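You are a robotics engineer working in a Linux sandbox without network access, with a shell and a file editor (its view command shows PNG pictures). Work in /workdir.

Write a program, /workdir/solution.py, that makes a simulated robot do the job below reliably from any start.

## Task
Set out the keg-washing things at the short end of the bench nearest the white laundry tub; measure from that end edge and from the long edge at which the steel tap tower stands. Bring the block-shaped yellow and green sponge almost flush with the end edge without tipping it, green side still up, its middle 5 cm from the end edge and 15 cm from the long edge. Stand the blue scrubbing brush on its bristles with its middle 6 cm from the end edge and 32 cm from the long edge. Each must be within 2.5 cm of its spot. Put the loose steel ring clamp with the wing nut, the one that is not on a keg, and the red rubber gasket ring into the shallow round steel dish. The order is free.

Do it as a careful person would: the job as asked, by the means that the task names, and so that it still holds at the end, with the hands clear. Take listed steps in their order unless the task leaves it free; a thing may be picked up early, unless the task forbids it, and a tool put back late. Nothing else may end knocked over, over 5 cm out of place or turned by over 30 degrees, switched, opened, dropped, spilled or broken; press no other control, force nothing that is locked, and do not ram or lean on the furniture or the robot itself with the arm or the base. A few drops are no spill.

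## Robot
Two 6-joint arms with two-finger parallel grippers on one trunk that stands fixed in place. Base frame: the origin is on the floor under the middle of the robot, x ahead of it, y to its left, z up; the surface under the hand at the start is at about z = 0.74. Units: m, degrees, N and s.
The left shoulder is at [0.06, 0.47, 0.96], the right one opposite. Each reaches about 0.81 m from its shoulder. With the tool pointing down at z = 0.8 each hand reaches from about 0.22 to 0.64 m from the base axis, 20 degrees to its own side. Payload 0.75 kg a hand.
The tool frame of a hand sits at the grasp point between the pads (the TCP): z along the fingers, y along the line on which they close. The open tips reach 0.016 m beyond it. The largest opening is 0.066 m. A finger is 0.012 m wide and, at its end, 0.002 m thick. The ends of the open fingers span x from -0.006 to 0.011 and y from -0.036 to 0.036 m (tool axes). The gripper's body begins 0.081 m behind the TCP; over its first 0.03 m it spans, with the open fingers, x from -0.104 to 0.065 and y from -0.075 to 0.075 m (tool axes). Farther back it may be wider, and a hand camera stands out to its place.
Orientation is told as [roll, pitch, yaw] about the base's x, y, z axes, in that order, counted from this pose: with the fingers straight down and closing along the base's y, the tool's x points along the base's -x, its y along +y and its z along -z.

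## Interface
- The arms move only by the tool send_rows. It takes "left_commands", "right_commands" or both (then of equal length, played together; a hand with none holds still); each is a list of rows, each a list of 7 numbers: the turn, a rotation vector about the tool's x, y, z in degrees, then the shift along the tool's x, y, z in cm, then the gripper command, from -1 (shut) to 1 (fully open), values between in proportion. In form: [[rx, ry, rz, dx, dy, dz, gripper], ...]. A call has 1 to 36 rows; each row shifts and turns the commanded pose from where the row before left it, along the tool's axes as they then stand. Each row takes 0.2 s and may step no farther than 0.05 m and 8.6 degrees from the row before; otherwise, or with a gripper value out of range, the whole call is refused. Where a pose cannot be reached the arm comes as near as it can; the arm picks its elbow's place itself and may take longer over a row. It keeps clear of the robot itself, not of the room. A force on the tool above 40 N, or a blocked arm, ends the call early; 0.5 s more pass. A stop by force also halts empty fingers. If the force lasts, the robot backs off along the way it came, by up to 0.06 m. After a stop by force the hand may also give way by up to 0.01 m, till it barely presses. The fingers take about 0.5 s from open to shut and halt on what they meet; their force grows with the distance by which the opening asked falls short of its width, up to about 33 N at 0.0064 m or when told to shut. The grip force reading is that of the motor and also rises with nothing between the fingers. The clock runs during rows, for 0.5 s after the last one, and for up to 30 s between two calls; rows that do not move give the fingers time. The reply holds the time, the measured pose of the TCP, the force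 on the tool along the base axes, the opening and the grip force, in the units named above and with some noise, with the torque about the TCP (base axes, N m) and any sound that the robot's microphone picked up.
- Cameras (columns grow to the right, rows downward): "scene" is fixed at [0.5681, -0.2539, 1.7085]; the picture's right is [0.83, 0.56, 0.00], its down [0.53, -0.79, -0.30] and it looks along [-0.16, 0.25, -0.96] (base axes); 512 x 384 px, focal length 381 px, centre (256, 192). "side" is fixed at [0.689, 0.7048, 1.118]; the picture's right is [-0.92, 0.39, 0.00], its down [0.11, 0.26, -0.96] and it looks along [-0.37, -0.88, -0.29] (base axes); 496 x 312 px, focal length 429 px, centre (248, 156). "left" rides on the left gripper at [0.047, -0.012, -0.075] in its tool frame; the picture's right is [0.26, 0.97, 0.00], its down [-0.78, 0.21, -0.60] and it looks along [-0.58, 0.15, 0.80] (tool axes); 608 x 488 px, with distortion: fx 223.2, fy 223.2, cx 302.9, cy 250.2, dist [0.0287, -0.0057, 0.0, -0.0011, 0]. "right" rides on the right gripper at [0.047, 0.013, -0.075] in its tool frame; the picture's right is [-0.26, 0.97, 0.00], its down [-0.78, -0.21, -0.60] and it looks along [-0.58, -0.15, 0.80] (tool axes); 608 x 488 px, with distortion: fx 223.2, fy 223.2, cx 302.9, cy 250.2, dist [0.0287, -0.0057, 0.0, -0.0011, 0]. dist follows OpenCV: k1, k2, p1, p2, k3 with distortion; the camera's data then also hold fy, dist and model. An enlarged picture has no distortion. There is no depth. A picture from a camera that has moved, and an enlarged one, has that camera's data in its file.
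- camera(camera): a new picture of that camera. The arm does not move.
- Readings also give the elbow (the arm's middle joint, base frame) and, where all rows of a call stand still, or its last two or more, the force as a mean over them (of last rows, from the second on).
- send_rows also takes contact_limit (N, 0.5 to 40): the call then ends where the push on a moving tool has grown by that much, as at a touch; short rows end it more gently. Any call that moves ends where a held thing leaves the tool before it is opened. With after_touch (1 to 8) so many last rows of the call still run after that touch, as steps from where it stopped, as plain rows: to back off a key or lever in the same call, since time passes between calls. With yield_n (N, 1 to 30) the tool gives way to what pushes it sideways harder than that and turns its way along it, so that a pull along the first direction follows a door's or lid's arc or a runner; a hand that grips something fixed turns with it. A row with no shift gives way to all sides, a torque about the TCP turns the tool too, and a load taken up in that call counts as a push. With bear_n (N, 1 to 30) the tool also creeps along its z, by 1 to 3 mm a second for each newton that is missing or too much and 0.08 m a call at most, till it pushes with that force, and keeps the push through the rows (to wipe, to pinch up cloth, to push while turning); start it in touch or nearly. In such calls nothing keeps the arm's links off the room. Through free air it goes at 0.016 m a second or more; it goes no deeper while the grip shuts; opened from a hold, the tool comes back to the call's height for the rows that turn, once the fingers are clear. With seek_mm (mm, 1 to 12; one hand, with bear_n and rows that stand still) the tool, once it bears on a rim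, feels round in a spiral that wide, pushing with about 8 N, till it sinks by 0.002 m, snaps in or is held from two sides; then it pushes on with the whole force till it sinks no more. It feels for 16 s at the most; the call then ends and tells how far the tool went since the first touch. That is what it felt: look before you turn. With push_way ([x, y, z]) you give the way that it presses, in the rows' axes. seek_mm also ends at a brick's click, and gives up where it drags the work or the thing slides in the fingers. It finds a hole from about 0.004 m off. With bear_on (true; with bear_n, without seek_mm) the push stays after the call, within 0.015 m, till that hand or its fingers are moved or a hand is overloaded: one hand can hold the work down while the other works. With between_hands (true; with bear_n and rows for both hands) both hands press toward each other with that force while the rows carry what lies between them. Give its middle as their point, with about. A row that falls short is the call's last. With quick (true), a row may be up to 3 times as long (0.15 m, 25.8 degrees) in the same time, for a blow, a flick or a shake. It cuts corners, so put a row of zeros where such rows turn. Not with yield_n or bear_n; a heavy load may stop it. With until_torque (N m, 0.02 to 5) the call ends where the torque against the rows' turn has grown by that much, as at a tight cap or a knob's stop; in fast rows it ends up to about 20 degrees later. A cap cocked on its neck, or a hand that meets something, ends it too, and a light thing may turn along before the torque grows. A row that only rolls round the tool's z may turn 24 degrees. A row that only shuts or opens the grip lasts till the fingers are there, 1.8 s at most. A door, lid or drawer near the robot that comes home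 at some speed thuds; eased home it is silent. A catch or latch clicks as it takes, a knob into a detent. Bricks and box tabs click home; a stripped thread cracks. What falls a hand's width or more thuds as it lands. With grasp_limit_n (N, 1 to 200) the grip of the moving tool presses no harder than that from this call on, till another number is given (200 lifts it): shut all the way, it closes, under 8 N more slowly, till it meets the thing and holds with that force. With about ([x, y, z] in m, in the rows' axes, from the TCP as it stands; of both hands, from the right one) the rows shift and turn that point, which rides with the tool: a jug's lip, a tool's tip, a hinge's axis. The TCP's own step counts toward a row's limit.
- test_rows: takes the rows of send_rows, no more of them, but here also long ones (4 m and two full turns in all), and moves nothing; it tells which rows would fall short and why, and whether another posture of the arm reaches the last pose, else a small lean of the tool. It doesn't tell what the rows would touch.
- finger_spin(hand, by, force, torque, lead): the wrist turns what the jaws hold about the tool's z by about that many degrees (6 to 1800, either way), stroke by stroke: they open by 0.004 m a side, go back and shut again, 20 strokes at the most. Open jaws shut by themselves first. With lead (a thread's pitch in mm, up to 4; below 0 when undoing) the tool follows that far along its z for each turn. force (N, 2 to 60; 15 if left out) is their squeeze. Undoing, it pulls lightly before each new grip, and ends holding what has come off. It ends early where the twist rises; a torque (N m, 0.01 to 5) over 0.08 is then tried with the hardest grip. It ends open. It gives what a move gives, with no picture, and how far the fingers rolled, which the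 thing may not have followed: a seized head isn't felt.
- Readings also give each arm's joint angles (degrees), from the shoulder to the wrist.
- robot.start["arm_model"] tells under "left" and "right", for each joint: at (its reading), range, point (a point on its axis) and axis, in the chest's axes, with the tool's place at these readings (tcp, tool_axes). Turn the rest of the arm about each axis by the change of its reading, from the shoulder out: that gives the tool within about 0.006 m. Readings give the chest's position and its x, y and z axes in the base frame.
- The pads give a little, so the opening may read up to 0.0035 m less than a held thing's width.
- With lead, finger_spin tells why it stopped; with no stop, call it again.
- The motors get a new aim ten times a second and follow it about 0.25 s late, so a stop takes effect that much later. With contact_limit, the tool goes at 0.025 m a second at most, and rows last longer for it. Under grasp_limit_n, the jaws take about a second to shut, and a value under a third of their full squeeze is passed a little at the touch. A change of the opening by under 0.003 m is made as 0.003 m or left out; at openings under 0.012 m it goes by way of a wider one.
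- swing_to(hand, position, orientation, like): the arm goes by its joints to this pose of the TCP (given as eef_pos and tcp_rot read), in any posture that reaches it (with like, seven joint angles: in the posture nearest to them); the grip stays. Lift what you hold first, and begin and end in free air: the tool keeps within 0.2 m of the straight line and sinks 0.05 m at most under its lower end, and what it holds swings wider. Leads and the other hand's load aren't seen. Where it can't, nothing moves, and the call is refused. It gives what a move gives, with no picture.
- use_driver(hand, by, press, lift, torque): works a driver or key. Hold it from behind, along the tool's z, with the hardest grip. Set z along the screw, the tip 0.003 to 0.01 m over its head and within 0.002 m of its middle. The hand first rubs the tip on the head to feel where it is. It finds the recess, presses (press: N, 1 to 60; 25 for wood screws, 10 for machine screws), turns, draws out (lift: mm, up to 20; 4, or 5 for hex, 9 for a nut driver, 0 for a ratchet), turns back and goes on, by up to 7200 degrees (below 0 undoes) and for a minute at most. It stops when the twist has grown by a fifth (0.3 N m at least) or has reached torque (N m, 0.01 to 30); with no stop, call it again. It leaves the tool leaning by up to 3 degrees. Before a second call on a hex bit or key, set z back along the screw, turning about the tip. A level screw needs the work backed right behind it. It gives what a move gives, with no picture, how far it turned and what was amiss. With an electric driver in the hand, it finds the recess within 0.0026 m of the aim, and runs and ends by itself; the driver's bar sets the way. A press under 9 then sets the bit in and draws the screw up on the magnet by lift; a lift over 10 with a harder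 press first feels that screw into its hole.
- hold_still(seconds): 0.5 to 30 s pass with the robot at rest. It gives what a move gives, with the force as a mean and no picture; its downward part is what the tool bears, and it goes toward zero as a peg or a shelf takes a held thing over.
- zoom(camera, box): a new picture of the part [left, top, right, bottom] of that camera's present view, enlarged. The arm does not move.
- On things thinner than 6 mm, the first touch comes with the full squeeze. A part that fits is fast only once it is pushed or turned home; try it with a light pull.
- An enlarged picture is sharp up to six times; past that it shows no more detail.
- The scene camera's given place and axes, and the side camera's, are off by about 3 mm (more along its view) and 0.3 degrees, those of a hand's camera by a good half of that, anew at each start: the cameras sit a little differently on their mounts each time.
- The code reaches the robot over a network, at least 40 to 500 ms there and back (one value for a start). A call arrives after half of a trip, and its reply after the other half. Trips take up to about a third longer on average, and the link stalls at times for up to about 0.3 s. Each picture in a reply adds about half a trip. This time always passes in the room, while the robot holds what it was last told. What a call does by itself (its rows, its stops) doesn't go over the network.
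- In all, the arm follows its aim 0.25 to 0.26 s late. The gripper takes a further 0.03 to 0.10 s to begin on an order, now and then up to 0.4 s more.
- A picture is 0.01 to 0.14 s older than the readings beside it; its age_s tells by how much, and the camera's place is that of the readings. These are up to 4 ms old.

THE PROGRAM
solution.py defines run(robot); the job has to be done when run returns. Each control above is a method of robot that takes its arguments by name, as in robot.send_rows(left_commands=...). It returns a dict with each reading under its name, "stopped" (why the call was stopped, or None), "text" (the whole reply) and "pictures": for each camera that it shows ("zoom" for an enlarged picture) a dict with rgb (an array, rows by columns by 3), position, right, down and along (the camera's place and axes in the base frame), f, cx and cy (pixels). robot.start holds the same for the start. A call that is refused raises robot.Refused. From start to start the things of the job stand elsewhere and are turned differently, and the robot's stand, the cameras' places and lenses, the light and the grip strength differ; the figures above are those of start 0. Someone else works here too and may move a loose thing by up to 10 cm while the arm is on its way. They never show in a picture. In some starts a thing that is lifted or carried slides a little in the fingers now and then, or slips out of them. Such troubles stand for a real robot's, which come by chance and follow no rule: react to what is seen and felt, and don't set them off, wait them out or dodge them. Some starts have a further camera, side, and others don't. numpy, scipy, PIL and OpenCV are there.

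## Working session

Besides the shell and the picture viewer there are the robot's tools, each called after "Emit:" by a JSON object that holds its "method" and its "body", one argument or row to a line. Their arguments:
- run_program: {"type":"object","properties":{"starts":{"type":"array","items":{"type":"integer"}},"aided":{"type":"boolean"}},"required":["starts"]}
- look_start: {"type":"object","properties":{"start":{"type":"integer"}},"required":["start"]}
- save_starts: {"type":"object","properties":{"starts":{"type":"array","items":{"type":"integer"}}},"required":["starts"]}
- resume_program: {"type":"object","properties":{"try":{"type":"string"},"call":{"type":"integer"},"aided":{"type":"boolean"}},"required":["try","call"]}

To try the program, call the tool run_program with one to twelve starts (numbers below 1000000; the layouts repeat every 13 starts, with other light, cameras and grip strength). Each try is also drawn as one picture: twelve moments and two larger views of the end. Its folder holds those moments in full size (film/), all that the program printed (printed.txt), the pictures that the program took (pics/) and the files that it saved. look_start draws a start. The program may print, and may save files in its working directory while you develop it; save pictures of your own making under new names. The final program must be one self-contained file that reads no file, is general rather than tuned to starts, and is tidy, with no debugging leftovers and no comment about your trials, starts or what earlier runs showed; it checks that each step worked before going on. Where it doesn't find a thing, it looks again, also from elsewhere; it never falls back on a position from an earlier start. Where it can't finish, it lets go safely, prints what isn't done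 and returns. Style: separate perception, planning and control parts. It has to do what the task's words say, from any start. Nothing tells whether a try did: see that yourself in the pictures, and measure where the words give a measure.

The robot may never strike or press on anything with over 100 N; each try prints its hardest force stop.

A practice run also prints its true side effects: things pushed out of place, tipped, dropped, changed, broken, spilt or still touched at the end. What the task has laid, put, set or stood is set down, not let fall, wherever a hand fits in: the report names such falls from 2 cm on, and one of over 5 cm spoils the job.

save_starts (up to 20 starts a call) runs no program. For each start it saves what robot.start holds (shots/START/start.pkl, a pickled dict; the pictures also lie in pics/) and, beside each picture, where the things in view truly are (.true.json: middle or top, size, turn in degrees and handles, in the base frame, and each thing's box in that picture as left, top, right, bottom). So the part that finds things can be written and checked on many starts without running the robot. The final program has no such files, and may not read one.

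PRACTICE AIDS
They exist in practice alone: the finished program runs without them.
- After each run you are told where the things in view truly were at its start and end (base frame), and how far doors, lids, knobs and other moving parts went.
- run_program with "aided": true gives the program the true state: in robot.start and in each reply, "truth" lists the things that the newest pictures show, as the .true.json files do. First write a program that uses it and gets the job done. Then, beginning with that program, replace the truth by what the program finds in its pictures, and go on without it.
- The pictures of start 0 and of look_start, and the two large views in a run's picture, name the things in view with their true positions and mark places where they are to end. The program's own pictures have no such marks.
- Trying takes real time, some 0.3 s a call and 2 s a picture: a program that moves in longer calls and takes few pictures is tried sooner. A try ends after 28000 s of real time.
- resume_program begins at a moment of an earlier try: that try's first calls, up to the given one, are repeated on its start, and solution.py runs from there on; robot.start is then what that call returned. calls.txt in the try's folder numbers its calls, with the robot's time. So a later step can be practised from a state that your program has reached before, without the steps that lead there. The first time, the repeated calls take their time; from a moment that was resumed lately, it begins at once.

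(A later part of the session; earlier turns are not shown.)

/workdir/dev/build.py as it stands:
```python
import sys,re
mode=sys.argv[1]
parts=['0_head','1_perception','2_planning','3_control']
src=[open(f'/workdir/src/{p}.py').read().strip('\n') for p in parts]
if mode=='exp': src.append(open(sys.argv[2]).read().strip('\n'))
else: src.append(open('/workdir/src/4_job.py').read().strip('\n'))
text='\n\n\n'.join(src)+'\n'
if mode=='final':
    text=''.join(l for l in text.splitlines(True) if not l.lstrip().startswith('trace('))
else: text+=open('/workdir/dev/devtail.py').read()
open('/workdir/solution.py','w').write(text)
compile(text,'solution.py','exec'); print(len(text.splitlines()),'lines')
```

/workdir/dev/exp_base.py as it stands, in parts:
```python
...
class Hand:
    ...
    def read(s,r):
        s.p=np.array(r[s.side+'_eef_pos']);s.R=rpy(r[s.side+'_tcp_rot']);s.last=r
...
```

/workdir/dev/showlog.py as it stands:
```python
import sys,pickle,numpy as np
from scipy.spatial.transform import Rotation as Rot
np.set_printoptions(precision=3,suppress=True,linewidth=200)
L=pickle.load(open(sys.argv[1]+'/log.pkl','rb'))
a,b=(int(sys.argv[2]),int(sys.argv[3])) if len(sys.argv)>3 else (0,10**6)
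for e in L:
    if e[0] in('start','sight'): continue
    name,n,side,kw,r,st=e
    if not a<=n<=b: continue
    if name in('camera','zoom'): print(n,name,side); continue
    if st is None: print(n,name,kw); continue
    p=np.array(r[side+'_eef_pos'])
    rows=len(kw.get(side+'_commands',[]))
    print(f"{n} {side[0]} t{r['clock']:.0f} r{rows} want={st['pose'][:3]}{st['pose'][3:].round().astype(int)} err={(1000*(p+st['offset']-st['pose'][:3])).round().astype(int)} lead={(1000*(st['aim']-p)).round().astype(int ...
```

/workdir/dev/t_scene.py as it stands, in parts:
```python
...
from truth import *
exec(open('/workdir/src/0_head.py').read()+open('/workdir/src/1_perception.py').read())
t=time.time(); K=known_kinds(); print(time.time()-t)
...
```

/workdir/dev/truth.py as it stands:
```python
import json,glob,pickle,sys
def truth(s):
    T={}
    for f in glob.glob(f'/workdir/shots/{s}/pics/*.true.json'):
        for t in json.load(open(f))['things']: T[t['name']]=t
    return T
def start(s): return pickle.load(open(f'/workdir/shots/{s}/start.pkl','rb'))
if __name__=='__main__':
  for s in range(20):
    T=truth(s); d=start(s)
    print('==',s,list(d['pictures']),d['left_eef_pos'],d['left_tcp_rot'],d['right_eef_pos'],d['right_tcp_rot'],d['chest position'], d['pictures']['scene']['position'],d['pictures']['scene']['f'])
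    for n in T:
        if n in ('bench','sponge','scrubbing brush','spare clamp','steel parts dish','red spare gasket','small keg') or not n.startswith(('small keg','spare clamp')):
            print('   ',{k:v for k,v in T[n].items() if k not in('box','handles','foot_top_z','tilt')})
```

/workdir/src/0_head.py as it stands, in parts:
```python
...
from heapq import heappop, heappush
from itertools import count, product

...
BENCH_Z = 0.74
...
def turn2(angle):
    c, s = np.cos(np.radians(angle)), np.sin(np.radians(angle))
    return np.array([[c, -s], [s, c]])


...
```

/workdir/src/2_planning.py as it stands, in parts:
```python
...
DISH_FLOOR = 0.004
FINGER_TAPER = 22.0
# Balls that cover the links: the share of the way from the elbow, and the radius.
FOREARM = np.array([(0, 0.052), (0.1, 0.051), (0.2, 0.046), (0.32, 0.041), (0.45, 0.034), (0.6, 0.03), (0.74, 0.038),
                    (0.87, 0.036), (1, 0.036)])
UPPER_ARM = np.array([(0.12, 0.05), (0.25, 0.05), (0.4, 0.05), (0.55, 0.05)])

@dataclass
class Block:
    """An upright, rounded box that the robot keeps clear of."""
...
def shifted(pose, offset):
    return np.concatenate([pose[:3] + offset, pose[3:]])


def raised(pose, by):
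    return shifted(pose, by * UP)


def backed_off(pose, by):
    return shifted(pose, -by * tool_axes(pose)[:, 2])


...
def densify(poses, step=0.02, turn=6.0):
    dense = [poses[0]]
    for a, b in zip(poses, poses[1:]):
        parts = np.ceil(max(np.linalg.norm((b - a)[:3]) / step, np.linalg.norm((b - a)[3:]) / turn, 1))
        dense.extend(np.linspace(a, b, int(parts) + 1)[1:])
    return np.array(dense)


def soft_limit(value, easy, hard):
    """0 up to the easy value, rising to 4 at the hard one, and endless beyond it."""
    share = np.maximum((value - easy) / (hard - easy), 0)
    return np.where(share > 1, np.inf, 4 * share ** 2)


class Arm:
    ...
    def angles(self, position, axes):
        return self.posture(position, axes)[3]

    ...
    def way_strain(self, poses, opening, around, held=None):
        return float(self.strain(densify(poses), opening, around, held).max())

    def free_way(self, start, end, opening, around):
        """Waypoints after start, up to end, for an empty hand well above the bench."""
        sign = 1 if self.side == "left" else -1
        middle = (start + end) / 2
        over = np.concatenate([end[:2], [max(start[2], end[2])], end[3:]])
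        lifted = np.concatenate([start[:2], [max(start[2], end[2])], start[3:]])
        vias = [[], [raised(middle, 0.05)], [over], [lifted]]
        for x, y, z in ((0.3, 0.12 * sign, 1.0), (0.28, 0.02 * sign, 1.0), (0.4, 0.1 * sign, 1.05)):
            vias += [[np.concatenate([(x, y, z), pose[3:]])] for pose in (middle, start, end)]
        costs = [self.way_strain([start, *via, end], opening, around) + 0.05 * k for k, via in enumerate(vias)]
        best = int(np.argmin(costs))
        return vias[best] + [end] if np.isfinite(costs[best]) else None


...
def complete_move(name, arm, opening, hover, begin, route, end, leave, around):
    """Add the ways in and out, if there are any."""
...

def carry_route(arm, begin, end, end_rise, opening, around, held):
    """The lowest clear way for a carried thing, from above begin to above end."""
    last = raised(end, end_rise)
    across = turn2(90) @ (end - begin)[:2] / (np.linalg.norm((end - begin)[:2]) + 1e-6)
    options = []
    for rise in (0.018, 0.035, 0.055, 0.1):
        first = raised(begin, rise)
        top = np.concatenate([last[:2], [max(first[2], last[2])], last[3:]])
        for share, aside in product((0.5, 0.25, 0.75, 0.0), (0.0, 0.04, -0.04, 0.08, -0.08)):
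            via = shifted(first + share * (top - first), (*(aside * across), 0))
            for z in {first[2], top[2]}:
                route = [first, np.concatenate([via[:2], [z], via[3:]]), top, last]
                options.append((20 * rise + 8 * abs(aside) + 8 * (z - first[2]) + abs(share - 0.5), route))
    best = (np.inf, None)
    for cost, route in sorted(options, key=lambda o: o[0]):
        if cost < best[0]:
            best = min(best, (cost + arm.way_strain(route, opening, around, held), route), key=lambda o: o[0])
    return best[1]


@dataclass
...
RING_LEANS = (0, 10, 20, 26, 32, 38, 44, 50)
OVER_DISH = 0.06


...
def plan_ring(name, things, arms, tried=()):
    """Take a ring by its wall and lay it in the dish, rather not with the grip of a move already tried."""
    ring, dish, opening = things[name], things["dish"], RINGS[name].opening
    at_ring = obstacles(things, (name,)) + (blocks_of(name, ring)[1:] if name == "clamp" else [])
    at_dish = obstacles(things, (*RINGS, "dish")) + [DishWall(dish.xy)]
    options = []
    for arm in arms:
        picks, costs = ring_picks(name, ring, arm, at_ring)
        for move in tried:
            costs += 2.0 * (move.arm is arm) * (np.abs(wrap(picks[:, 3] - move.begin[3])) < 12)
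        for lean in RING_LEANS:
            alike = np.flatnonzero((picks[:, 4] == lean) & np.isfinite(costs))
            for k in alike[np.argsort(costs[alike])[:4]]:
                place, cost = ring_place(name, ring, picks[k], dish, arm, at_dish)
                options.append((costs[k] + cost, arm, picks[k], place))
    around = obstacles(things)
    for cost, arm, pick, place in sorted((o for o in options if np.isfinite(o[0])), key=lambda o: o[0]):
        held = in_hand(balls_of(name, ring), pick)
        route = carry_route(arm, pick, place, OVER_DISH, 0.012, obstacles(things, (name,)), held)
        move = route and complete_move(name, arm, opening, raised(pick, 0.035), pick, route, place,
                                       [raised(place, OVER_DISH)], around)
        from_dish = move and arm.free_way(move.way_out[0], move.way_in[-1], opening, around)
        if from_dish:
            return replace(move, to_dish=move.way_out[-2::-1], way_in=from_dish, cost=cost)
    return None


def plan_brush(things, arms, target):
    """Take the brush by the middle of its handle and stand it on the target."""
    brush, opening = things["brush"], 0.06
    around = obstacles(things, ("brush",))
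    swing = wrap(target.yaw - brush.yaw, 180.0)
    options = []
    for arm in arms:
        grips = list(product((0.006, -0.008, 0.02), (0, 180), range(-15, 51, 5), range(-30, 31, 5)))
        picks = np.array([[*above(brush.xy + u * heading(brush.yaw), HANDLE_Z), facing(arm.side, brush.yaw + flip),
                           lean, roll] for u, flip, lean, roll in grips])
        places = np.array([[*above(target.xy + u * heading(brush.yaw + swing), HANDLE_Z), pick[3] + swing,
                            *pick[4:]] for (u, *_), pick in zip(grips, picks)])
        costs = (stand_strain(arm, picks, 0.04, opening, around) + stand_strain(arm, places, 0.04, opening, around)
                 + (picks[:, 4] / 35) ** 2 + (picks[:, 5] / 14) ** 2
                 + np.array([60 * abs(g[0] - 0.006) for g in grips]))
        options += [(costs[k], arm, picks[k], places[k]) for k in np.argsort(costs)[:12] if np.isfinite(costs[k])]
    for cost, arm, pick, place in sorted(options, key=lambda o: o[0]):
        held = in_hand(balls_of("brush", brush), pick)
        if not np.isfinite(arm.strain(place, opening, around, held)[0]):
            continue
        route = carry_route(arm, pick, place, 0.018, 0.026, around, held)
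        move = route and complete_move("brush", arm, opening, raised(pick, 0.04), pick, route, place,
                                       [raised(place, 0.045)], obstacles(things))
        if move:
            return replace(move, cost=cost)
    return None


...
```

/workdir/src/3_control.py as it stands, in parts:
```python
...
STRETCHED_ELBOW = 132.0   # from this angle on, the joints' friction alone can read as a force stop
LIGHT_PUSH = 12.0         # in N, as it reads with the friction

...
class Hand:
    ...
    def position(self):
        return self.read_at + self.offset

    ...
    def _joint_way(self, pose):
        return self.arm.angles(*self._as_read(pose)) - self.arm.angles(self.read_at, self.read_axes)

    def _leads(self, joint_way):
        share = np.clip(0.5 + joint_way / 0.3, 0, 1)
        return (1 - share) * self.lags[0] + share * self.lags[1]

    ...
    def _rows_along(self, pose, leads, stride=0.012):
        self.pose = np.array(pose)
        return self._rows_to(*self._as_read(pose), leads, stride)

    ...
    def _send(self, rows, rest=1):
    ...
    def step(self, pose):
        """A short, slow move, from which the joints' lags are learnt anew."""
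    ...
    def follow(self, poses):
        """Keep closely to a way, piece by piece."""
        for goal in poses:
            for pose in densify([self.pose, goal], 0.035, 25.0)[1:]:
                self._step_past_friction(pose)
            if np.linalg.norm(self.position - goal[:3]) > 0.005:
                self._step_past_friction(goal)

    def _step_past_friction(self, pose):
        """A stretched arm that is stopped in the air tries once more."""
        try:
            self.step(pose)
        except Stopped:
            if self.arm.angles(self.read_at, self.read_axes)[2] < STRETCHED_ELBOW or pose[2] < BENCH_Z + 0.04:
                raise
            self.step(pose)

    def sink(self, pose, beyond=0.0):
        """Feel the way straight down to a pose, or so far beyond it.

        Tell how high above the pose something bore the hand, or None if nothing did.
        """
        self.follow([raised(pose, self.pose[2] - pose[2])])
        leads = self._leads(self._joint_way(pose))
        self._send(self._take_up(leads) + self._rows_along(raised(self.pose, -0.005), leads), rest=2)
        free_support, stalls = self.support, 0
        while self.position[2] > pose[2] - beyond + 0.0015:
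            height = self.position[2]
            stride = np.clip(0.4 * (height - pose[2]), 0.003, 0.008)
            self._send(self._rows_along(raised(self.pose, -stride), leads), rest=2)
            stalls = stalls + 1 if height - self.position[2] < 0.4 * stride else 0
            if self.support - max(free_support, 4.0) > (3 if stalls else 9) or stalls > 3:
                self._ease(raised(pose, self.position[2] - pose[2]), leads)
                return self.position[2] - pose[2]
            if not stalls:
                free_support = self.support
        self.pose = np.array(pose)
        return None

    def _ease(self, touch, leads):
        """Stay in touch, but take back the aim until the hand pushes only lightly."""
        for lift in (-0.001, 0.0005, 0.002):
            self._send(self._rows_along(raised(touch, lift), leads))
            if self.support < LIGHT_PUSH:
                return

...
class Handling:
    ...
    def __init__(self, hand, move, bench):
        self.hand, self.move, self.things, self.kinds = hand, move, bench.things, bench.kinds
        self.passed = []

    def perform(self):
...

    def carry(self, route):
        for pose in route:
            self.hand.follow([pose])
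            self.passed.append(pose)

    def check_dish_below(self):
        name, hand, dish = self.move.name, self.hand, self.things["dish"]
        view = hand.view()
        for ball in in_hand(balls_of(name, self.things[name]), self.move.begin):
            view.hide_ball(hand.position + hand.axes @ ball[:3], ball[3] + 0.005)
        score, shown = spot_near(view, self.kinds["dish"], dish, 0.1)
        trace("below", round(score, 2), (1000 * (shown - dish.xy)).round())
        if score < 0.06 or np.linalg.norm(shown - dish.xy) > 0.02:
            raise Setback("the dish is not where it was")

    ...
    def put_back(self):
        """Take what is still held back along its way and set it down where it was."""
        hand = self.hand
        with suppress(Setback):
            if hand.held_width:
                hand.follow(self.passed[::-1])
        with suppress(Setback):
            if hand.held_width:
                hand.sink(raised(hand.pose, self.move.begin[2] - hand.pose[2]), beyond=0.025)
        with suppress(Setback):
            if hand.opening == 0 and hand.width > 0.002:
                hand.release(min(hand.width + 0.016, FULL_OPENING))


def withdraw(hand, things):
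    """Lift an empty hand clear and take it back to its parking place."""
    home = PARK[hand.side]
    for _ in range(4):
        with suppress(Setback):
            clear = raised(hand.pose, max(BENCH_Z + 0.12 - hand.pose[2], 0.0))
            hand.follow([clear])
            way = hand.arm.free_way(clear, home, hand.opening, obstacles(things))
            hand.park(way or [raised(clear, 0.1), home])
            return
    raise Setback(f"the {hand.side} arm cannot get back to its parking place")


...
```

```bash
cd /workdir; python - <<'EOF'
p='src/2_planning.py'; s=open(p).read()
old=s[s.index("def carry_route("):s.index("@dataclass\nclass Ring:")]
new='''def carry_route(arm, begin, end, end_rise, opening, around, held):
    """A clear way for a carried thing, from just above begin to above end, that is low for as long as it can be."""
    lift, last = raised(begin, LIFT), raised(end, end_rise)
    across = turn2(90) @ (end - begin)[:2] / (np.linalg.norm((end - begin)[:2]) + 1e-6)
    options = []
    for rise, share, aside in product((LIFT, 0.035, 0.055, 0.1), np.linspace(0, 0.75, 7), (0, .04, -.04, .08, -.08)):
        first = raised(begin, rise)
        top = at_height(last, max(first[2], last[2]))
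        via = at_height(shifted(first + share * (top - first), (*(aside * across), 0)), first[2])
        climbed = at_height(via + 0.1 * (top - via), top[2])
        options.append((20 * rise + 8 * abs(aside) + 0.75 - share, [lift, first, via, climbed, top, last]))
    best = (np.inf, None)
    for cost, route in sorted(options, key=lambda o: o[0]):
        if cost < best[0]:
            best = min(best, (cost + arm.way_strain(route, opening, around, held), route), key=lambda o: o[0])
    route = best[1]
    return route and [a for a, b in zip(route, route[1:]) if np.linalg.norm((a - b)[:3]) > 0.003] + [last]


'''
new=new.replace("(0, .04, -.04, .08, -.08)","DETOURS")
s=s.replace(old,new)
s=s.replace('''def backed_off(pose, by):''','''def at_height(pose, z):
    return raised(pose, z - pose[2])


def backed_off(pose, by):''')
s=s.replace('''def soft_limit(value''','''def nearest_on(way, position):
    return int(np.argmin(np.linalg.norm(way[:, :3] - position, axis=1)))


def soft_limit(value''')
s=s.replace("FINGER_TAPER = 22.0\n","FINGER_TAPER = 22.0\nLIFT = 0.018\nDETOURS = (0.0, 0.04, -0.04, 0.08, -0.08)\n")
s=s.replace("OVER_DISH = 0.06\n","OVER_DISH = 0.06   # above the pose in which a ring is let go: clear of the rim\nIN_DISH = 0.032    # and just below the rim\n")
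s=s.replace('''        move = route and complete_move(name, arm, opening, raised(pick, 0.035), pick, route, place,
                                       [raised(place, OVER_DISH)], around)''','''        move = route and complete_move(name, arm, opening, raised(pick, 0.035), pick,
                                       [*route, raised(place, IN_DISH)], place, [raised(place, OVER_DISH)], around)''')
s=s.replace("route = carry_route(arm, pick, place, 0.018, 0.026, around, held)","route = carry_route(arm, pick, place, LIFT, 0.026, around, held)")
s=s.replace('''    over = np.concatenate([end[:2], [max(start[2], end[2])], end[3:]])
        lifted = np.concatenate([start[:2], [max(start[2], end[2])], start[3:]])
''','''    over, lifted = (at_height(pose, max(start[2], end[2])) for pose in (end, start))
''')
open(p,'w').write(s)

p='src/3_control.py'; s=open(p).read()
old=s[s.index("    def _step_past_friction(self, pose):"):s.index("    def sink(self")]
new='''    def sweep(self, poses):
        """Keep closely to a way without halting on it, unless friction stops the arm."""
        way, rows = densify([self.pose, *poses], 0.04, 25.0), []
        for pose in way[1:]:
            leads = self._leads(self._joint_way(pose) - self._joint_way(self.pose))
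            rows += self._rows_along(self.pose, leads, 0.025) + self._rows_along(pose, leads, 0.02)
        try:
            self._send(rows)
        except Stopped:
            if not self._is_stretched():
                raise
            self.follow(way[nearest_on(way, self.position):])

    def _is_stretched(self):
        return self.arm.angles(self.read_at, self.read_axes)[2] >= STRETCHED_ELBOW

    def _step_past_friction(self, pose):
        """A stretched arm that is stopped in the air tries once more."""
        try:
            self.step(pose)
        except Stopped:
            if not self._is_stretched() or pose[2] < BENCH_Z + 0.04:
                raise
            self.step(pose)

'''
s=s.replace(old,new)
s=s.replace("self.follow([raised(pose, self.pose[2] - pose[2])])","self.follow([at_height(pose, self.pose[2])])")
s=s.replace("self._ease(raised(pose, self.position[2] - pose[2]), leads)","self._ease(at_height(pose, self.position[2]), leads)")
s=s.replace("        self.passed = []\n","")
old=s[s.index("    def carry(self, route):"):s.index("    def check_dish_below")]
new='''    def carry(self, route):
        """Go piece by piece while low, and without halting where a slip would be a long fall."""
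        low = list(takewhile(lambda pose: pose[2] < self.move.begin[2] + SHORT_FALL, route))
        self.hand.follow(low)
        if len(low) < len(route):
            self.hand.sweep(route[len(low):])

'''
s=s.replace(old,new)
s=s.replace('''        hand = self.hand
        with suppress(Setback):
            if hand.held_width:
                hand.follow(self.passed[::-1])
        with suppress(Setback):
            if hand.held_width:
                hand.sink(raised(hand.pose, self.move.begin[2] - hand.pose[2]), beyond=0.025)
''','''        hand, way = self.hand, densify(self.move.route, 0.04, 25.0)
        with suppress(Setback):
            if hand.held_width:
                hand.sweep(way[nearest_on(way, hand.position)::-1])
        with suppress(Setback):
            if hand.held_width:
                hand.sink(at_height(hand.pose, self.move.begin[2]), beyond=0.025)
''')
s=s.replace("LIGHT_PUSH = 12.0 ","SHORT_FALL = 0.036\nLIGHT_PUSH = 12.0 ")
s=s.replace("clear = raised(hand.pose, max(BENCH_Z + 0.12 - hand.pose[2], 0.0))","clear = at_height(hand.pose, max(BENCH_Z + 0.12, hand.pose[2]))")
open(p,'w').write(s)
p='src/0_head.py'; s=open(p).read()
s=s.replace("import count, product","import count, product, takewhile")
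open(p,'w').write(s)
EOF
python dev/build.py dev; grep -n "lifted" src/2_planning.py; cat dev/t_plan.py
```

```text
1641 lines
245:        over, lifted = (at_height(pose, max(start[2], end[2])) for pose in (end, start))
246:        vias = [[], [raised(middle, 0.05)], [over], [lifted]]
import sys,time,glob; sys.path.insert(0,'/workdir/dev')
from truth import *
exec(''.join(open(f'/workdir/src/{f}.py').read() for f in ('0_head','1_perception','2_planning')))
N={'sponge':'sponge','brush':'scrubbing brush','clamp':'spare clamp','gasket':'red spare gasket','dish':'steel parts dish'}
def world(s):
    T=truth(s%13); c=Corner(np.array(T['bench']['top'][:2])+(-0.28,0.75),0.0); W={'keg':Thing(c.xy+(0.16,-0.705))}
    for n in N:
        tr=T[N[n]]; p=np.array(tr['centre'][:2])
        if n=='clamp': p=p+turn2(tr['yaw'])@(0,0.016)
        W[n]=Thing(p,tr['yaw'] if n=='clamp' else 0.0)
    return W,c
def show(m,t):
    if m is None: return 'NONE'
    return f"{m.arm.side[0]} {m.cost:.1f} {m.begin[3:].round().astype(int)}->{m.end[3:].round().astype(int)} h{m.route[0][2]-m.begin[2]:.3f} v{len(m.way_in)}{len(m.leave)-2} {time.time()-t:.1f}s"
if __name__=='__main__':
  for s in range(13):
    W,c=world(s); arms=[Arm(x,start(s)) for x in ('left','right')]; out=f'{s:2d}'
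    t=time.time(); out+=' G '+show(plan_ring('gasket',W,arms),t); del W['gasket']
    t=time.time(); out+=' | C '+show(plan_ring('clamp',W,arms),t); del W['clamp']
    t=time.time(); out+=' | B '+show(plan_brush(W,arms,Thing(c.place(*SPOTS['brush']),0.0)),t)
    print(out)
```

```bash
cd /workdir; sed -i 's/h{m.route\[0\]\[2\]-m.begin\[2\]:.3f} v{len(m.way_in)}{len(m.leave)-2}/z{[int(1000*(p[2]-m.begin[2])) for p in m.route]} d{[int(1000*np.linalg.norm((p-m.end)[:2])) for p in m.route]}/' dev/t_plan.py; python dev/t_plan.py | sed 's/, /,/g' | tr '|' '\n' | cut -c1-150
```

```text
 0 G r 1.8 [-15  26   0]->[ 17  32 -10] z[18,18,72,72,44] d[199,124,112,0,0] 3.4s 
 C r 6.5 [-67  38   0]->[17 32 10] z[18,18,80,80,52] d[292,146,131,0,0] 1.4s 
 B l 5.7 [ 0 50 -5]->[ 0 50 -5] z[18,18,18] d[118,26,0] 0.3s
 1 G r 2.3 [ 0 20  0]->[ 23  32 -10] z[18,18,74,74,46] d[168,126,113,0,0] 2.9s 
 C r 5.1 [132  26   0]->[ 11  38 -10] z[18,18,77,77,49] d[260,152,137,0,0] 1.6s 
 B l 2.0 [ 0 40  0]->[ 0 40  0] z[18,18,18] d[108,24,0] 0.2s
 2 G r 2.2 [ 0 26  0]->[ 25  32 -10] z[18,18,72,72,44] d[250,125,112,0,0] 3.4s 
 C r 4.7 [-34  26   0]->[25 32 10] z[18,18,79,79,51] d[209,130,117,0,0] 1.5s 
 B l 1.7 [ 0 40  0]->[ 0 40  0] z[18,18,18,18] d[121,30,27,0] 0.2s
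 3 G r 0.2 [ 0 10  0]->[ 2 10  0] z[18,35,35,64,64,36] d[246,246,123,110,0,0] 5.7s 
 C r 1.6 [-4 10  0]->[38  0  0] z[18,18,69,69,41] d[170,127,115,0,0] 2.6s 
 B l 0.9 [ 0 30 -5]->[ 0 30 -5] z[18,18,18] d[95,21,0] 0.3s
 4 G r 4.2 [-15  26   0]->[-20  38  10] z[18,18,73,73,45] d[270,135,121,0,0] 4.3s 
 C r 6.8 [-2 26  0]->[-20  38  10] z[18,18,80,80,52] d[260,162,146,0,0] 2.1s 
 B l 4.9 [ 0 45  0]->[ 0 45  0] z[18,18,18,18] d[151,38,34,0] 0.3s
 5 G r 3.4 [15 26  0]->[ 25  38 -10] z[18,18,73,73,45] d[302,113,102,0,0] 2.8s 
 C r 6.3 [126  20   0]->[ 13  38 -10] z[18,18,80,80,52] d[190,166,150,0,0] 1.1s 
 B l 6.3 [ 0 50  0]->[ 0 50  0] z[18,18,18,18] d[124,31,27,0] 0.3s
 6 G r 1.9 [-15  26   0]->[-32  32  10] z[18,18,72,72,44] d[255,127,114,0,0] 5.5s 
 C r 4.6 [109  10   0]->[-32  26  10] z[18,18,79,79,51] d[271,174,156,0,0] 1.8s 
 B l 4.0 [ 0 45  0]->[ 0 45  0] z[18,18,18] d[107,24,0] 0.3s
 7 G r 2.8 [15 20  0]->[13 32 10] z[18,18,74,74,46] d[176,110,99,0,0] 3.1s 
 C r 8.1 [-86  38   0]->[25 38 10] z[18,18,80,80,52] d[245,122,110,0,0] 1.3s 
 B l 0.5 [ 0 20 -5]->[ 0 20 -5] z[18,18,18,18] d[136,34,30,0] 0.3s
 8 G l 1.8 [-15  26   0]->[-29  32 -10] z[18,18,72,72,44] d[162,142,128,0,0] 4.2s 
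 C l 9.4 [-62  38   0]->[-29  38  10] z[18,18,80,80,52] d[301,150,135,0,0] 1.2s 
 B l 2.5 [  0  25 -10]->[  0  25 -10] z[18,18,18,18] d[155,38,34,0] 0.2s
 9 G r 1.1 [-15  26   0]->[-14  32  10] z[18,35,35,72,72,44] d[290,290,145,130,0,0] 3.6s 
 C r 2.6 [88 26  0]->[-14  32  10] z[18,18,76,76,48] d[202,157,141,0,0] 1.4s 
 B l 6.1 [ 0 50 -5]->[ 0 50 -5] z[18,18,18,18] d[153,38,34,0] 0.3s
10 G r 8.3 [ 0 20  0]->[  1  44 -10] z[18,18,77,77,49] d[256,128,115,0,0] 2.4s 
 C r 11.4 [-44  32   0]->[13 44 10] z[18,18,83,83,55] d[275,137,123,0,0] 1.1s 
 B l 0.6 [ 0 25 -5]->[ 0 25 -5] z[18,18,18] d[108,24,0] 0.2s
11 G r 1.1 [ 0 26  0]->[-2 32 10] z[18,35,35,72,72,44] d[269,269,134,121,0,0] 3.7s 
 C r 3.1 [-71  26   0]->[ -2  32 -10] z[18,78,78,50] d[156,140,0,0] 1.8s 
 B l 5.0 [ 0 45  0]->[ 0 45  0] z[18,18,18,18] d[170,42,38,0] 0.3s
12 G r 5.8 [ 0 20  0]->[ -6  38 -10] z[18,18,75,75,47] d[182,114,102,0,0] 3.3s 
 C r 7.9 [-28  32   0]->[-6 44 10] z[18,18,83,83,55] d[205,128,115,0,0] 1.5s 
 B l 7.6 [ 0 50 -5]->[ 0 50 -5] z[18,18,18,18] d[167,41,37,0] 0.3s
```

```bash
cd /workdir; python - <<'EOF'
p='src/2_planning.py'; s=open(p).read()
s=s.replace('''        climbed = at_height(via + 0.1 * (top - via), top[2])
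        options.append((20 * rise + 8 * abs(aside) + 0.75 - share, [lift, first, via, climbed, top, last]))
''','''        route = [lift, first, via, at_height(via, top[2]), top, last]
        options.append((20 * rise + 8 * abs(aside) + 0.75 - share, route))
''')
s=s.replace("IN_DISH = 0.032    # and just below the rim","IN_DISH = 0.026    # and well below the rim")
open(p,'w').write(s)
EOF
python dev/build.py dev; python dev/t_plan.py | sed 's/, /,/g' | tr '|' '\n' | cut -c1-150 | head -9
```

```text
1641 lines
 0 G r 1.8 [-15  26   0]->[ 17  32 -10] z[18,18,72,72,38] d[199,124,124,0,0] 3.3s 
 C r 6.5 [-67  38   0]->[17 32 10] z[18,18,80,80,46] d[292,146,146,0,0] 1.3s 
 B l 5.7 [ 0 50 -5]->[ 0 50 -5] z[18,18,18] d[118,29,0] 0.3s
 1 G r 2.3 [ 0 20  0]->[ 23  32 -10] z[18,18,74,74,40] d[168,126,126,0,0] 2.6s 
 C r 5.1 [132  26   0]->[ 11  38 -10] z[18,18,77,77,43] d[260,152,152,0,0] 1.5s 
 B l 2.0 [ 0 40  0]->[ 0 40  0] z[18,18,18] d[108,27,0] 0.2s
 2 G r 2.2 [ 0 26  0]->[ 25  32 -10] z[18,18,72,72,38] d[250,125,125,0,0] 3.0s 
 C r 4.7 [-34  26   0]->[25 32 10] z[18,18,79,79,45] d[209,130,130,0,0] 1.2s 
 B l 1.7 [ 0 40  0]->[ 0 40  0] z[18,18,18] d[121,30,0] 0.2s
```

Emit:
{"method": "run_program", "body": {
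  "starts": [50054,30032,20021,31]
}}

```text
start 50054: the program ran to its end; ended at 306 s after 192 calls; force stops 0; side effects: none; picture: runs/026_start50054/film.png
truly, at the start (base frame, m): sponge middle [0.362, 0.158, 0.756]; bench top [0.55, -0.465, 0.74], turned 90.0 degrees; scrubbing brush middle [0.59, 0.073, 0.782], turned -180.0 degrees; spare clamp middle [0.356, -0.257, 0.749], turned 8.0 degrees; steel parts dish middle [0.614, -0.17, 0.76], turned 167.0 degrees; red spare gasket middle [0.36, -0.052, 0.742], turned -127.0 degrees; small keg clamp jaw middle [0.433, -0.399, 1.057], turned to -0.2 degrees (shut 0.0, open 115.0); spare clamp jaw middle [0.348, -0.22, 0.749], turned to -0.1 degrees (shut 0.0, open 115.0); small keg gas post middle [0.416, -0.412, 1.081], turned to 0.0 degrees (shut 0.0, open 180.0); spare clamp wing nut middle [0.392, -0.2, 0.75], turned to 46.0 degrees (shut 0.0, open 2520.0); small keg clamp wing nut middle [0.481, -0.391, 1.057], turned to 4.7 degrees (shut 0.0, open 2520.0); spare clamp swing bolt middle [0.396, -0.23, 0.75], turned to 0.1 degrees (shut 0.0, open 95.0); small keg cap middle [0.43, -0.421, 0.983], turned 90.0 degrees; small keg clamp middle [0.43, -0.437, 1.057], turned -8.0 degrees; small keg clamp swing bolt middle [0.476, -0.422, 1.057], turned to 0.1 degrees (shut 0.0, open 95.0); small keg middle [0.43, -0.42, 0.898], turned 90.0 degrees
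truly, at the end (base frame, m): sponge middle [0.427, 0.232, 0.756]; bench top [0.55, -0.465, 0.74], turned 90.0 degrees; scrubbing brush middle [0.599, 0.223, 0.782], turned 179.0 degrees; spare clamp middle [0.583, -0.182, 0.756], turned -48.0 degrees; steel parts dish middle [0.608, -0.165, 0.76], turned 169.0 degrees; red spare gasket middle [0.584, -0.165, 0.744], turned -148.0 degrees; small keg gas post middle [0.416, -0.412, 1.081], turned to 0.0 degrees (shut 0.0, open 180.0); small keg clamp jaw middle [0.433, -0.399, 1.057], turned to -0.2 degrees (shut 0.0, open 115.0); small keg cap middle [0.43, -0.421, 0.983], turned 90.0 degrees; small keg clamp middle [0.43, -0.437, 1.057], turned -8.0 degrees; small keg clamp wing nut middle [0.481, -0.391, 1.057], turned to 4.7 degrees (shut 0.0, open 2520.0); small keg clamp swing bolt middle [0.476, -0.422, 1.057], turned to 0.1 degrees (shut 0.0, open 95.0); small keg middle [0.43, -0.42, 0.898], turned 90.0 degrees
truly, parts that move: small keg clamp jaw turns from 0 (shut) to 115 (open) degrees: -0.2 at the start, -0.2 to -0.2 on the way, -0.2 at the end; spare clamp jaw turns from 0 (shut) to 115 (open) degrees: -0.1 at the start, -0.1 to -0 on the way, -0 at the end; small keg gas post turns from 0 (shut) to 180 (open) degrees: 0 at the start, 0 to 0 on the way, 0 at the end; spare clamp wing nut turns from 0 (shut) to 2520 (open) degrees: 46 at the start, 46 to 46.8 on the way, 46.3 at the end; small keg clamp wing nut turns from 0 (shut) to 2520 (open) degrees: 4.7 at the start, 4.7 to 4.7 on the way, 4.7 at the end; spare clamp swing bolt turns from 0 (shut) to 95 (open) degrees: 0.1 at the start, -0 to 0.1 on the way, -0 at the end; small keg clamp swing bolt turns from 0 (shut) to 95 (open) degrees: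 0.1 at the start, 0.1 to 0.1 on the way, 0.1 at the end; dial turns from 0 (shut) to 355 (open) degrees: 0 at the start, 0 to 0 on the way, 0 at the end
clamp: the right hand lost what it held | all done

start 30032: the program ran to its end; ended at 230 s after 138 calls; force stops 0; side effects: none; picture: runs/026_start30032/film.png
truly, at the start (base frame, m): sponge middle [0.42, 0.146, 0.756]; bench top [0.55, -0.465, 0.74], turned 90.0 degrees; scrubbing brush middle [0.573, 0.105, 0.782], turned -180.0 degrees; spare clamp middle [0.35, -0.146, 0.749], turned -164.0 degrees; steel parts dish middle [0.585, -0.073, 0.76], turned -174.0 degrees; red spare gasket middle [0.334, -0.011, 0.742], turned 57.0 degrees; spare clamp jaw middle [0.363, -0.181, 0.749], turned to -0.1 degrees (shut 0.0, open 115.0); spare clamp swing bolt middle [0.314, -0.178, 0.75], turned to 0.1 degrees (shut 0.0, open 95.0); spare clamp wing nut middle [0.322, -0.208, 0.75], turned to 45.8 degrees (shut 0.0, open 2520.0); small keg clamp jaw middle [0.433, -0.399, 1.057], turned to -0.2 degrees (shut 0.0, open 115.0); small keg clamp wing nut middle [0.481, -0.391, 1.057], turned to 4.7 degrees (shut 0.0, open 2520.0); small keg gas post middle [0.416, -0.412, 1.081], turned to 0.0 degrees (shut 0.0, open 180.0); small keg cap middle [0.43, -0.421, 0.983], turned 90.0 degrees; small keg middle [0.43, -0.42, 0.898], turned 90.0 degrees; small keg clamp middle [0.43, -0.437, 1.057], turned -8.0 degrees
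truly, at the end (base frame, m): sponge middle [0.421, 0.233, 0.756]; bench top [0.55, -0.465, 0.74], turned 90.0 degrees; scrubbing brush middle [0.596, 0.222, 0.782], turned 179.0 degrees; spare clamp middle [0.556, -0.065, 0.756], turned -105.0 degrees; steel parts dish middle [0.584, -0.076, 0.76], turned -174.0 degrees; red spare gasket middle [0.563, -0.076, 0.744], turned 82.0 degrees; small keg gas post middle [0.416, -0.412, 1.081], turned to 0.0 degrees (shut 0.0, open 180.0); small keg clamp jaw middle [0.433, -0.399, 1.057], turned to -0.2 degrees (shut 0.0, open 115.0); small keg cap middle [0.43, -0.421, 0.983], turned 90.0 degrees; small keg clamp middle [0.43, -0.437, 1.057], turned -8.0 degrees; small keg clamp wing nut middle [0.481, -0.391, 1.057], turned to 4.7 degrees (shut 0.0, open 2520.0); small keg middle [0.43, -0.42, 0.898], turned 90.0 degrees
truly, parts that move: spare clamp jaw turns from 0 (shut) to 115 (open) degrees: -0.1 at the start, -0.1 to -0 on the way, -0 at the end; spare clamp swing bolt turns from 0 (shut) to 95 (open) degrees: 0.1 at the start, -0 to 0.1 on the way, -0 at the end; spare clamp wing nut turns from 0 (shut) to 2520 (open) degrees: 45.8 at the start, 45.8 to 46.5 on the way, 46.5 at the end; small keg clamp jaw turns from 0 (shut) to 115 (open) degrees: -0.2 at the start, -0.2 to -0.2 on the way, -0.2 at the end; small keg clamp wing nut turns from 0 (shut) to 2520 (open) degrees: 4.7 at the start, 4.7 to 4.7 on the way, 4.7 at the end; small keg gas post turns from 0 (shut) to 180 (open) degrees: 0 at the start, 0 to 0 on the way, 0 at the end; spare clamp washer slides from 0 (shut) to 10 (open) mm: 0.2 at the start, 0.2 to 0.2 on the way, 0.2 at the end; dial turns from 0 (shut) to 355 (open) degrees: 0 at the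 start, 0 to 0 on the way, 0 at the end
all done

start 20021: the program ran to its end; ended at 264 s after 134 calls; force stops 0; side effects: none; picture: runs/026_start20021/film.png
truly, at the start (base frame, m): sponge middle [0.397, 0.13, 0.756]; scrubbing brush middle [0.59, 0.116, 0.782], turned -180.0 degrees; spare clamp middle [0.319, -0.114, 0.749], turned 171.0 degrees; steel parts dish middle [0.596, -0.095, 0.76], turned 10.0 degrees; red spare gasket middle [0.426, -0.132, 0.742], turned 159.0 degrees; spare clamp swing bolt middle [0.273, -0.129, 0.749], turned to 0.1 degrees (shut 0.0, open 95.0); spare clamp jaw middle [0.317, -0.152, 0.749], turned to -0.1 degrees (shut 0.0, open 115.0); spare clamp wing nut middle [0.268, -0.159, 0.749], turned to 46.0 degrees (shut 0.0, open 2520.0); small keg clamp jaw middle [0.433, -0.399, 1.057], turned to -0.2 degrees (shut 0.0, open 115.0); small keg gas post middle [0.417, -0.412, 1.081], turned to 0.0 degrees (shut 0.0, open 180.0); small keg clamp wing nut middle [0.481, -0.391, 1.057], turned to 4.7 degrees (shut 0.0, open 2520.0); small keg cap middle [0.43, -0.421, 0.983], turned 90.0 degrees; small keg clamp middle [0.43, -0.436, 1.057], turned -8.0 degrees; small keg middle [0.43, -0.42, 0.898], turned 90.0 degrees; small keg beer post middle [0.455, -0.448, 1.194], turned to 0.0 degrees (shut 0.0, open 180.0)
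truly, at the end (base frame, m): sponge middle [0.418, 0.237, 0.756]; scrubbing brush middle [0.595, 0.221, 0.782], turned 179.0 degrees; spare clamp middle [0.617, -0.107, 0.753], turned 57.0 degrees; steel parts dish middle [0.595, -0.089, 0.76], turned 10.0 degrees; red spare gasket middle [0.575, -0.083, 0.744], turned -172.0 degrees; small keg gas post middle [0.417, -0.412, 1.081], turned to 0.0 degrees (shut 0.0, open 180.0); small keg clamp jaw middle [0.433, -0.399, 1.057], turned to -0.2 degrees (shut 0.0, open 115.0); small keg cap middle [0.43, -0.421, 0.983], turned 90.0 degrees; small keg clamp middle [0.43, -0.436, 1.057], turned -8.0 degrees; small keg clamp wing nut middle [0.481, -0.391, 1.057], turned to 4.7 degrees (shut 0.0, open 2520.0); small keg middle [0.43, -0.42, 0.898], turned 90.0 degrees; small keg beer post middle [0.455, -0.448, 1.194], turned to 0.0 degrees (shut 0.0, open 180.0)
truly, parts that move: spare clamp swing bolt turns from 0 (shut) to 95 (open) degrees: 0.1 at the start, -0 to 0.1 on the way, -0 at the end; spare clamp jaw turns from 0 (shut) to 115 (open) degrees: -0.1 at the start, -0.1 to -0 on the way, -0 at the end; spare clamp wing nut turns from 0 (shut) to 2520 (open) degrees: 46 at the start, 46 to 47.1 on the way, 47.1 at the end; small keg clamp jaw turns from 0 (shut) to 115 (open) degrees: -0.2 at the start, -0.2 to -0.2 on the way, -0.2 at the end; small keg gas post turns from 0 (shut) to 180 (open) degrees: 0 at the start, 0 to 0 on the way, 0 at the end; small keg clamp wing nut turns from 0 (shut) to 2520 (open) degrees: 4.7 at the start, 4.7 to 4.7 on the way, 4.7 at the end; small keg beer post turns from 0 (shut) to 180 (open) degrees: 0 at the start, 0 to 0 on the way, 0 at the end; dial turns from 0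 (shut) to 355 (open) degrees: 0 at the start, 0 to 0 on the way, 0 at the end
all done

start 31: the program ran to its end; ended at 226 s after 140 calls; force stops 0; side effects: none; picture: runs/026_start31/film.png
truly, at the start (base frame, m): sponge middle [0.467, 0.125, 0.756]; bench top [0.55, -0.465, 0.74], turned 90.0 degrees; scrubbing brush middle [0.642, 0.112, 0.782], turned -180.0 degrees; spare clamp middle [0.388, -0.093, 0.749], turned 166.0 degrees; steel parts dish middle [0.6, -0.067, 0.76], turned -145.0 degrees; red spare gasket middle [0.301, 0.043, 0.742], turned -118.0 degrees; spare clamp swing bolt middle [0.341, -0.103, 0.75], turned to 0.1 degrees (shut 0.0, open 95.0); spare clamp wing nut middle [0.333, -0.133, 0.75], turned to 46.0 degrees (shut 0.0, open 2520.0); spare clamp jaw middle [0.382, -0.13, 0.749], turned to -0.1 degrees (shut 0.0, open 115.0); small keg clamp jaw middle [0.433, -0.399, 1.057], turned to -0.2 degrees (shut 0.0, open 115.0); small keg gas post middle [0.417, -0.412, 1.081], turned to 0.0 degrees (shut 0.0, open 180.0); small keg clamp wing nut middle [0.481, -0.391, 1.057], turned to 4.7 degrees (shut 0.0, open 2520.0); small keg cap middle [0.43, -0.421, 0.983], turned 90.0 degrees; small keg clamp middle [0.43, -0.436, 1.057], turned -8.0 degrees; small keg middle [0.43, -0.42, 0.898], turned 90.0 degrees
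truly, at the end (base frame, m): sponge middle [0.423, 0.233, 0.756]; bench top [0.55, -0.465, 0.74], turned 90.0 degrees; scrubbing brush middle [0.599, 0.223, 0.782], turned -180.0 degrees; spare clamp middle [0.627, -0.081, 0.753], turned 61.0 degrees; steel parts dish middle [0.602, -0.063, 0.76], turned -145.0 degrees; red spare gasket middle [0.584, -0.056, 0.744], turned -124.0 degrees; small keg gas post middle [0.417, -0.412, 1.081], turned to 0.0 degrees (shut 0.0, open 180.0); small keg clamp jaw middle [0.433, -0.399, 1.057], turned to -0.2 degrees (shut 0.0, open 115.0); small keg cap middle [0.43, -0.421, 0.983], turned 90.0 degrees; small keg clamp middle [0.43, -0.436, 1.057], turned -8.0 degrees; small keg clamp wing nut middle [0.481, -0.391, 1.057], turned to 4.7 degrees (shut 0.0, open 2520.0); small keg middle [0.43, -0.42, 0.898], turned 90.0 degrees; small keg beer post middle [0.455, -0.448, 1.194], turned to 0.0 degrees (shut 0.0, open 180.0)
truly, parts that move: spare clamp swing bolt turns from 0 (shut) to 95 (open) degrees: 0.1 at the start, -0 to 0.1 on the way, -0 at the end; spare clamp wing nut turns from 0 (shut) to 2520 (open) degrees: 46 at the start, 46 to 46.8 on the way, 46.8 at the end; spare clamp jaw turns from 0 (shut) to 115 (open) degrees: -0.1 at the start, -0.1 to -0 on the way, -0 at the end; small keg clamp jaw turns from 0 (shut) to 115 (open) degrees: -0.2 at the start, -0.2 to -0.2 on the way, -0.2 at the end; small keg gas post turns from 0 (shut) to 180 (open) degrees: 0 at the start, 0 to 0 on the way, 0 at the end; small keg clamp wing nut turns from 0 (shut) to 2520 (open) degrees: 4.7 at the start, 4.7 to 4.7 on the way, 4.7 at the end; small keg beer post turns from 0 (shut) to 180 (open) degrees: 0 at the start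, 0 to 0 on the way, 0 at the end; spare clamp washer slides from 0 (shut) to 10 (open) mm: 0.2 at the start, 0.2 to 0.2 on the way, 0.2 at the end
all done
```

```bash
cd /workdir; grep -E "MOVE (g|c)|touch|reach|below|grip|lost|sight (cl|dish)" runs/026_start50054/trace.txt | head -32; for s in 30032 20021 31; do grep -E "below" runs/026_start$s/trace.txt | tr '\n' ' '; done; echo; python dev/showlog.py runs/026_start50054 | awk '/w=([0-9]|1[0-4])\.[0-9] /{print} /camera/{print}' | sed -n 1,75p | cut -c1-150
```

```text
  MOVE gasket right [362. -19.] [-15.  26.   0.] [ 598. -146.] [-19.  38.  10.] 5.2
  sight dish turn=[ 0.9 -1.6  1. ] off=[ 2.2  9.5 -0.1] match=0.99
  touch 5
  grip gasket 0.0106
  below 0.16 [ 0. -4.]
  reach 0
  MOVE clamp right [ 353. -201.] [-1. 26.  0.] [ 607. -141.] [-19.  38.  10.] 8.5
  sight dish turn=[ 0.8 -1.6  0.8] off=[ 3.   8.4 -1.2] match=0.98
  sight clamp turn=[0.2 1.2 1.6] off=[-2.5  7.1  2.4] match=0.92
  sight clamp turn=[-0.6  1.1 -0.5] off=[-2.   0.6 -2.1] match=0.90
  touch 4
  grip clamp 0.0099
clamp: the right hand lost what it held
  MOVE clamp right [ 385. -178.] [13. 20.  0.] [ 602. -139.] [-19.  38.  10.] 7.1
  sight dish turn=[ 1.2 -1.9  0.8] off=[ 3.3  7.1 -1.9] match=0.98
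  sight clamp turn=[ 0.1 -0.5  2.2] off=[-2.3  5.6  0.9] match=0.92
  sight clamp turn=[-2.5 -1.7  0.5] off=[-1.1  2.1 -2. ] match=0.92
  touch -1
  grip clamp 0.0096
  below 0.14 [-6. -2.]
  reach 5
  reach None
  grip brush 0.0228
  touch -6
  reach None
  reach None
  below 0.18 [2. 2.]   below 0.13 [0. 2.]   below 0.2 [4. 0.]   below 0.11 [4. 0.]   below 0.18 [ 6. -4.]   below 0.11 [ 4. -4.] 
5 camera scene
7 camera right
9 camera right
12 camera right
22 r t38 r4 want=[ 0.362 -0.019  0.759][-15  26   0] err=[0 0 1] lead=[-2 -3 -8] F=[ -7 -17   7] w=10.6 g=33 
23 r t40 r5 want=[ 0.362 -0.019  0.774][-15  26   0] err=[ 0  1 -1] lead=[ 2  3 17] F=[ 5 14 -9] w=10.6 g=33 
24 r t41 r5 want=[ 0.393 -0.036  0.774][-16  29   1] err=[-1 -1  1] lead=[ 3  3 16] F=[10 19 -8] w=10.6 g=33 
25 r t43 r5 want=[ 0.422 -0.051  0.774][-16  30   2] err=[-2 -1 -1] lead=[ 2 -1  5] F=[ 4 11 -2] w=10.6 g=33 
26 r t45 r5 want=[ 0.451 -0.067  0.774][-17  31   4] err=[-2 -1 -1] lead=[ 2 -3  1] F=[ 5  9 -1] w=10.6 g=33 
27 r t46 r5 want=[ 0.48  -0.082  0.774][-17  32   5] err=[0 1 1] lead=[ 2 -1 -4] F=[-11 -11   6] w=10.6 g=33 
28 r t51 r23 want=[ 0.598 -0.146  0.796][-19  38  10] err=[-4  1 -3] lead=[ 0 -4 -7] F=[ 0 -1  5] w=10.6 g=32 
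29 camera right
30 r t53 r3 want=[ 0.598 -0.146  0.796][-19  38  10] err=[-3  1 -3] lead=[ 5 -1  7] F=[-6 -4  0] w=10.6 g=33 
31 r t54 r4 want=[ 0.598 -0.146  0.791][-19  38  10] err=[-2  1 -1] lead=[ 3 -2 -3] F=[-14 -11   6] w=10.6 g=33 
32 r t56 r3 want=[ 0.598 -0.146  0.783][-19  38  10] err=[-2  1 -1] lead=[ 2 -2 -3] F=[-14 -10   7] w=10.6 g=33 
33 r t57 r3 want=[ 0.598 -0.146  0.778][-19  38  10] err=[-2  1 -1] lead=[ 2 -2 -4] F=[-11  -9   6] w=10.6 g=33 
34 r t58 r3 want=[ 0.598 -0.146  0.775][-19  38  10] err=[-2  1 -1] lead=[ 2 -2 -3] F=[-13 -10   7] w=10.6 g=33 
35 r t59 r3 want=[ 0.598 -0.146  0.772][-19  38  10] err=[-2  1 -1] lead=[ 2 -2 -3] F=[-12  -9   7] w=10.6 g=33 
36 r t60 r3 want=[ 0.598 -0.146  0.769][-19  38  10] err=[-1  1  1] lead=[ 2 -2 -5] F=[-15 -12  10] w=10.6 g=33 
37 r t62 r3 want=[ 0.598 -0.146  0.766][-19  38  10] err=[0 2 4] lead=[ 1 -3 -8] F=[-15 -12  10] w=10.6 g=33 
38 r t63 r2 want=[ 0.598 -0.146  0.769][-19  38  10] err=[0 2 1] lead=[ 0 -2 -5] F=[-8 -6  6] w=10.6 g=32 
43 camera scene
45 camera right
47 camera right
51 camera right
61 r t101 r4 want=[ 0.353 -0.201  0.76 ][-1 26  0] err=[-1  3  0] lead=[-1 -3 -5] F=[-6 -7  8] w=9.9 g=33 
62 r t102 r4 want=[ 0.353 -0.201  0.774][-1 26  0] err=[0 2 3] lead=[ 3 -1 10] F=[  6   8 -14] w=9.9 g=33 
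63 r t104 r5 want=[ 0.388 -0.197  0.775][-4 29  2] err=[-3  1 -4] lead=[ 3 -2 -2] F=[-8 -9  4] w=9.9 g=33 
64 r t106 r5 want=[ 0.418 -0.188  0.775][-6 30  3] err=[2 1 2] lead=[ 1 -3 -4] F=[0 1 1] w=0.0 g=23 stopped in row 5 (right hand): the held thing left
65 r t108 r5 want=[ 0.42  -0.186  0.805][-6 29  4] err=[1 0 1] lead=[ 4  4 14] F=[  0  -1 -10] w=0.0 g=23 
66 r t109 r5 want=[ 0.42  -0.186  0.832][-6 29  4] err=[0 0 0] lead=[ 4  4 14] F=[  1  -1 -10] w=0.0 g=23 
67 r t111 r5 want=[ 0.42  -0.186  0.86 ][-6 29  4] err=[1 0 1] lead=[ 4  3 14] F=[ -1   0 -10] w=0.0 g=23 
68 r t114 r13 want=[ 0.15 -0.17  1.05][0 0 0] err=[ 0  1 -3] lead=[-1  0  9] F=[ 1  1 -9] w=0.0 g=24 
69 camera scene
71 camera right
73 camera right
76 camera right
88 r t144 r4 want=[ 0.385 -0.178  0.756][13 20  0] err=[1 0 0] lead=[-2 -1 -5] F=[-2 -4  6] w=9.6 g=33 
89 r t145 r4 want=[ 0.385 -0.178  0.774][13 20  0] err=[-2 -1 -3] lead=[ 3  3 13] F=[ 11   9 -13] w=9.6 g=33 
90 r t147 r5 want=[ 0.413 -0.177  0.773][ 7 21  3] err=[-1 -1 -3] lead=[ 3  0 -1] F=[-10 -10   3] w=9.6 g=33 
91 r t149 r5 want=[ 0.439 -0.168  0.774][ 5 24  2] err=[0 1 0] lead=[ 4 -1 -1] F=[-10 -11   4] w=9.6 g=33 
92 r t154 r25 want=[ 0.602 -0.139  0.802][-19  38  10] err=[-3 -2 -4] lead=[ 2  0 -2] F=[-4 -3  4] w=9.2 g=33 
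93 camera right
94 r t156 r4 want=[ 0.602 -0.139  0.802][-19  38  10] err=[-2  0 -2] lead=[ 8  3 23] F=[-6 -4 -6] w=9.2 g=33 
95 r t157 r5 want=[ 0.602 -0.139  0.797][-19  38  10] err=[-1  0 -2] lead=[2 1 1] F=[-8 -6  4] w=9.2 g=33 
96 r t159 r3 want=[ 0.602 -0.139  0.79 ][-19  38  10] err=[-1  1 -2] lead=[3 0 0] F=[-9 -7  4] w=9.2 g=33 
97 r t160 r3 want=[ 0.602 -0.139  0.785][-19  38  10] err=[-1  1 -1] lead=[ 2  0 -1] F=[-9 -7  4] w=9.2 g=33 
98 r t161 r3 want=[ 0.602 -0.139  0.782][-19  38  10] err=[-1  1  1] lead=[ 2  0 -3] F=[-7 -6  5] w=9.2 g=33 
99 r t162 r3 want=[ 0.602 -0.139  0.779][-19  38  10] err=[0 1 3] lead=[ 1  0 -5] F=[-11  -8   7] w=9.2 g=33 
100 r t164 r3 want=[ 0.602 -0.139  0.776][-19  38  10] err=[0 1 5] lead=[ 1  0 -7] F=[-10  -9   9] w=9.2 g=33 
101 r t165 r2 want=[ 0.602 -0.139  0.78 ][-19  38  10] err=[1 2 1] lead=[ 1 -1 -3] F=[-10  -9   6] w=9.2 g=33 
106 camera scene
108 camera left
111 camera left
146 camera scene
148 camera left
152 camera left
169 camera scene
171 camera left
175 camera left
192 camera scene
```

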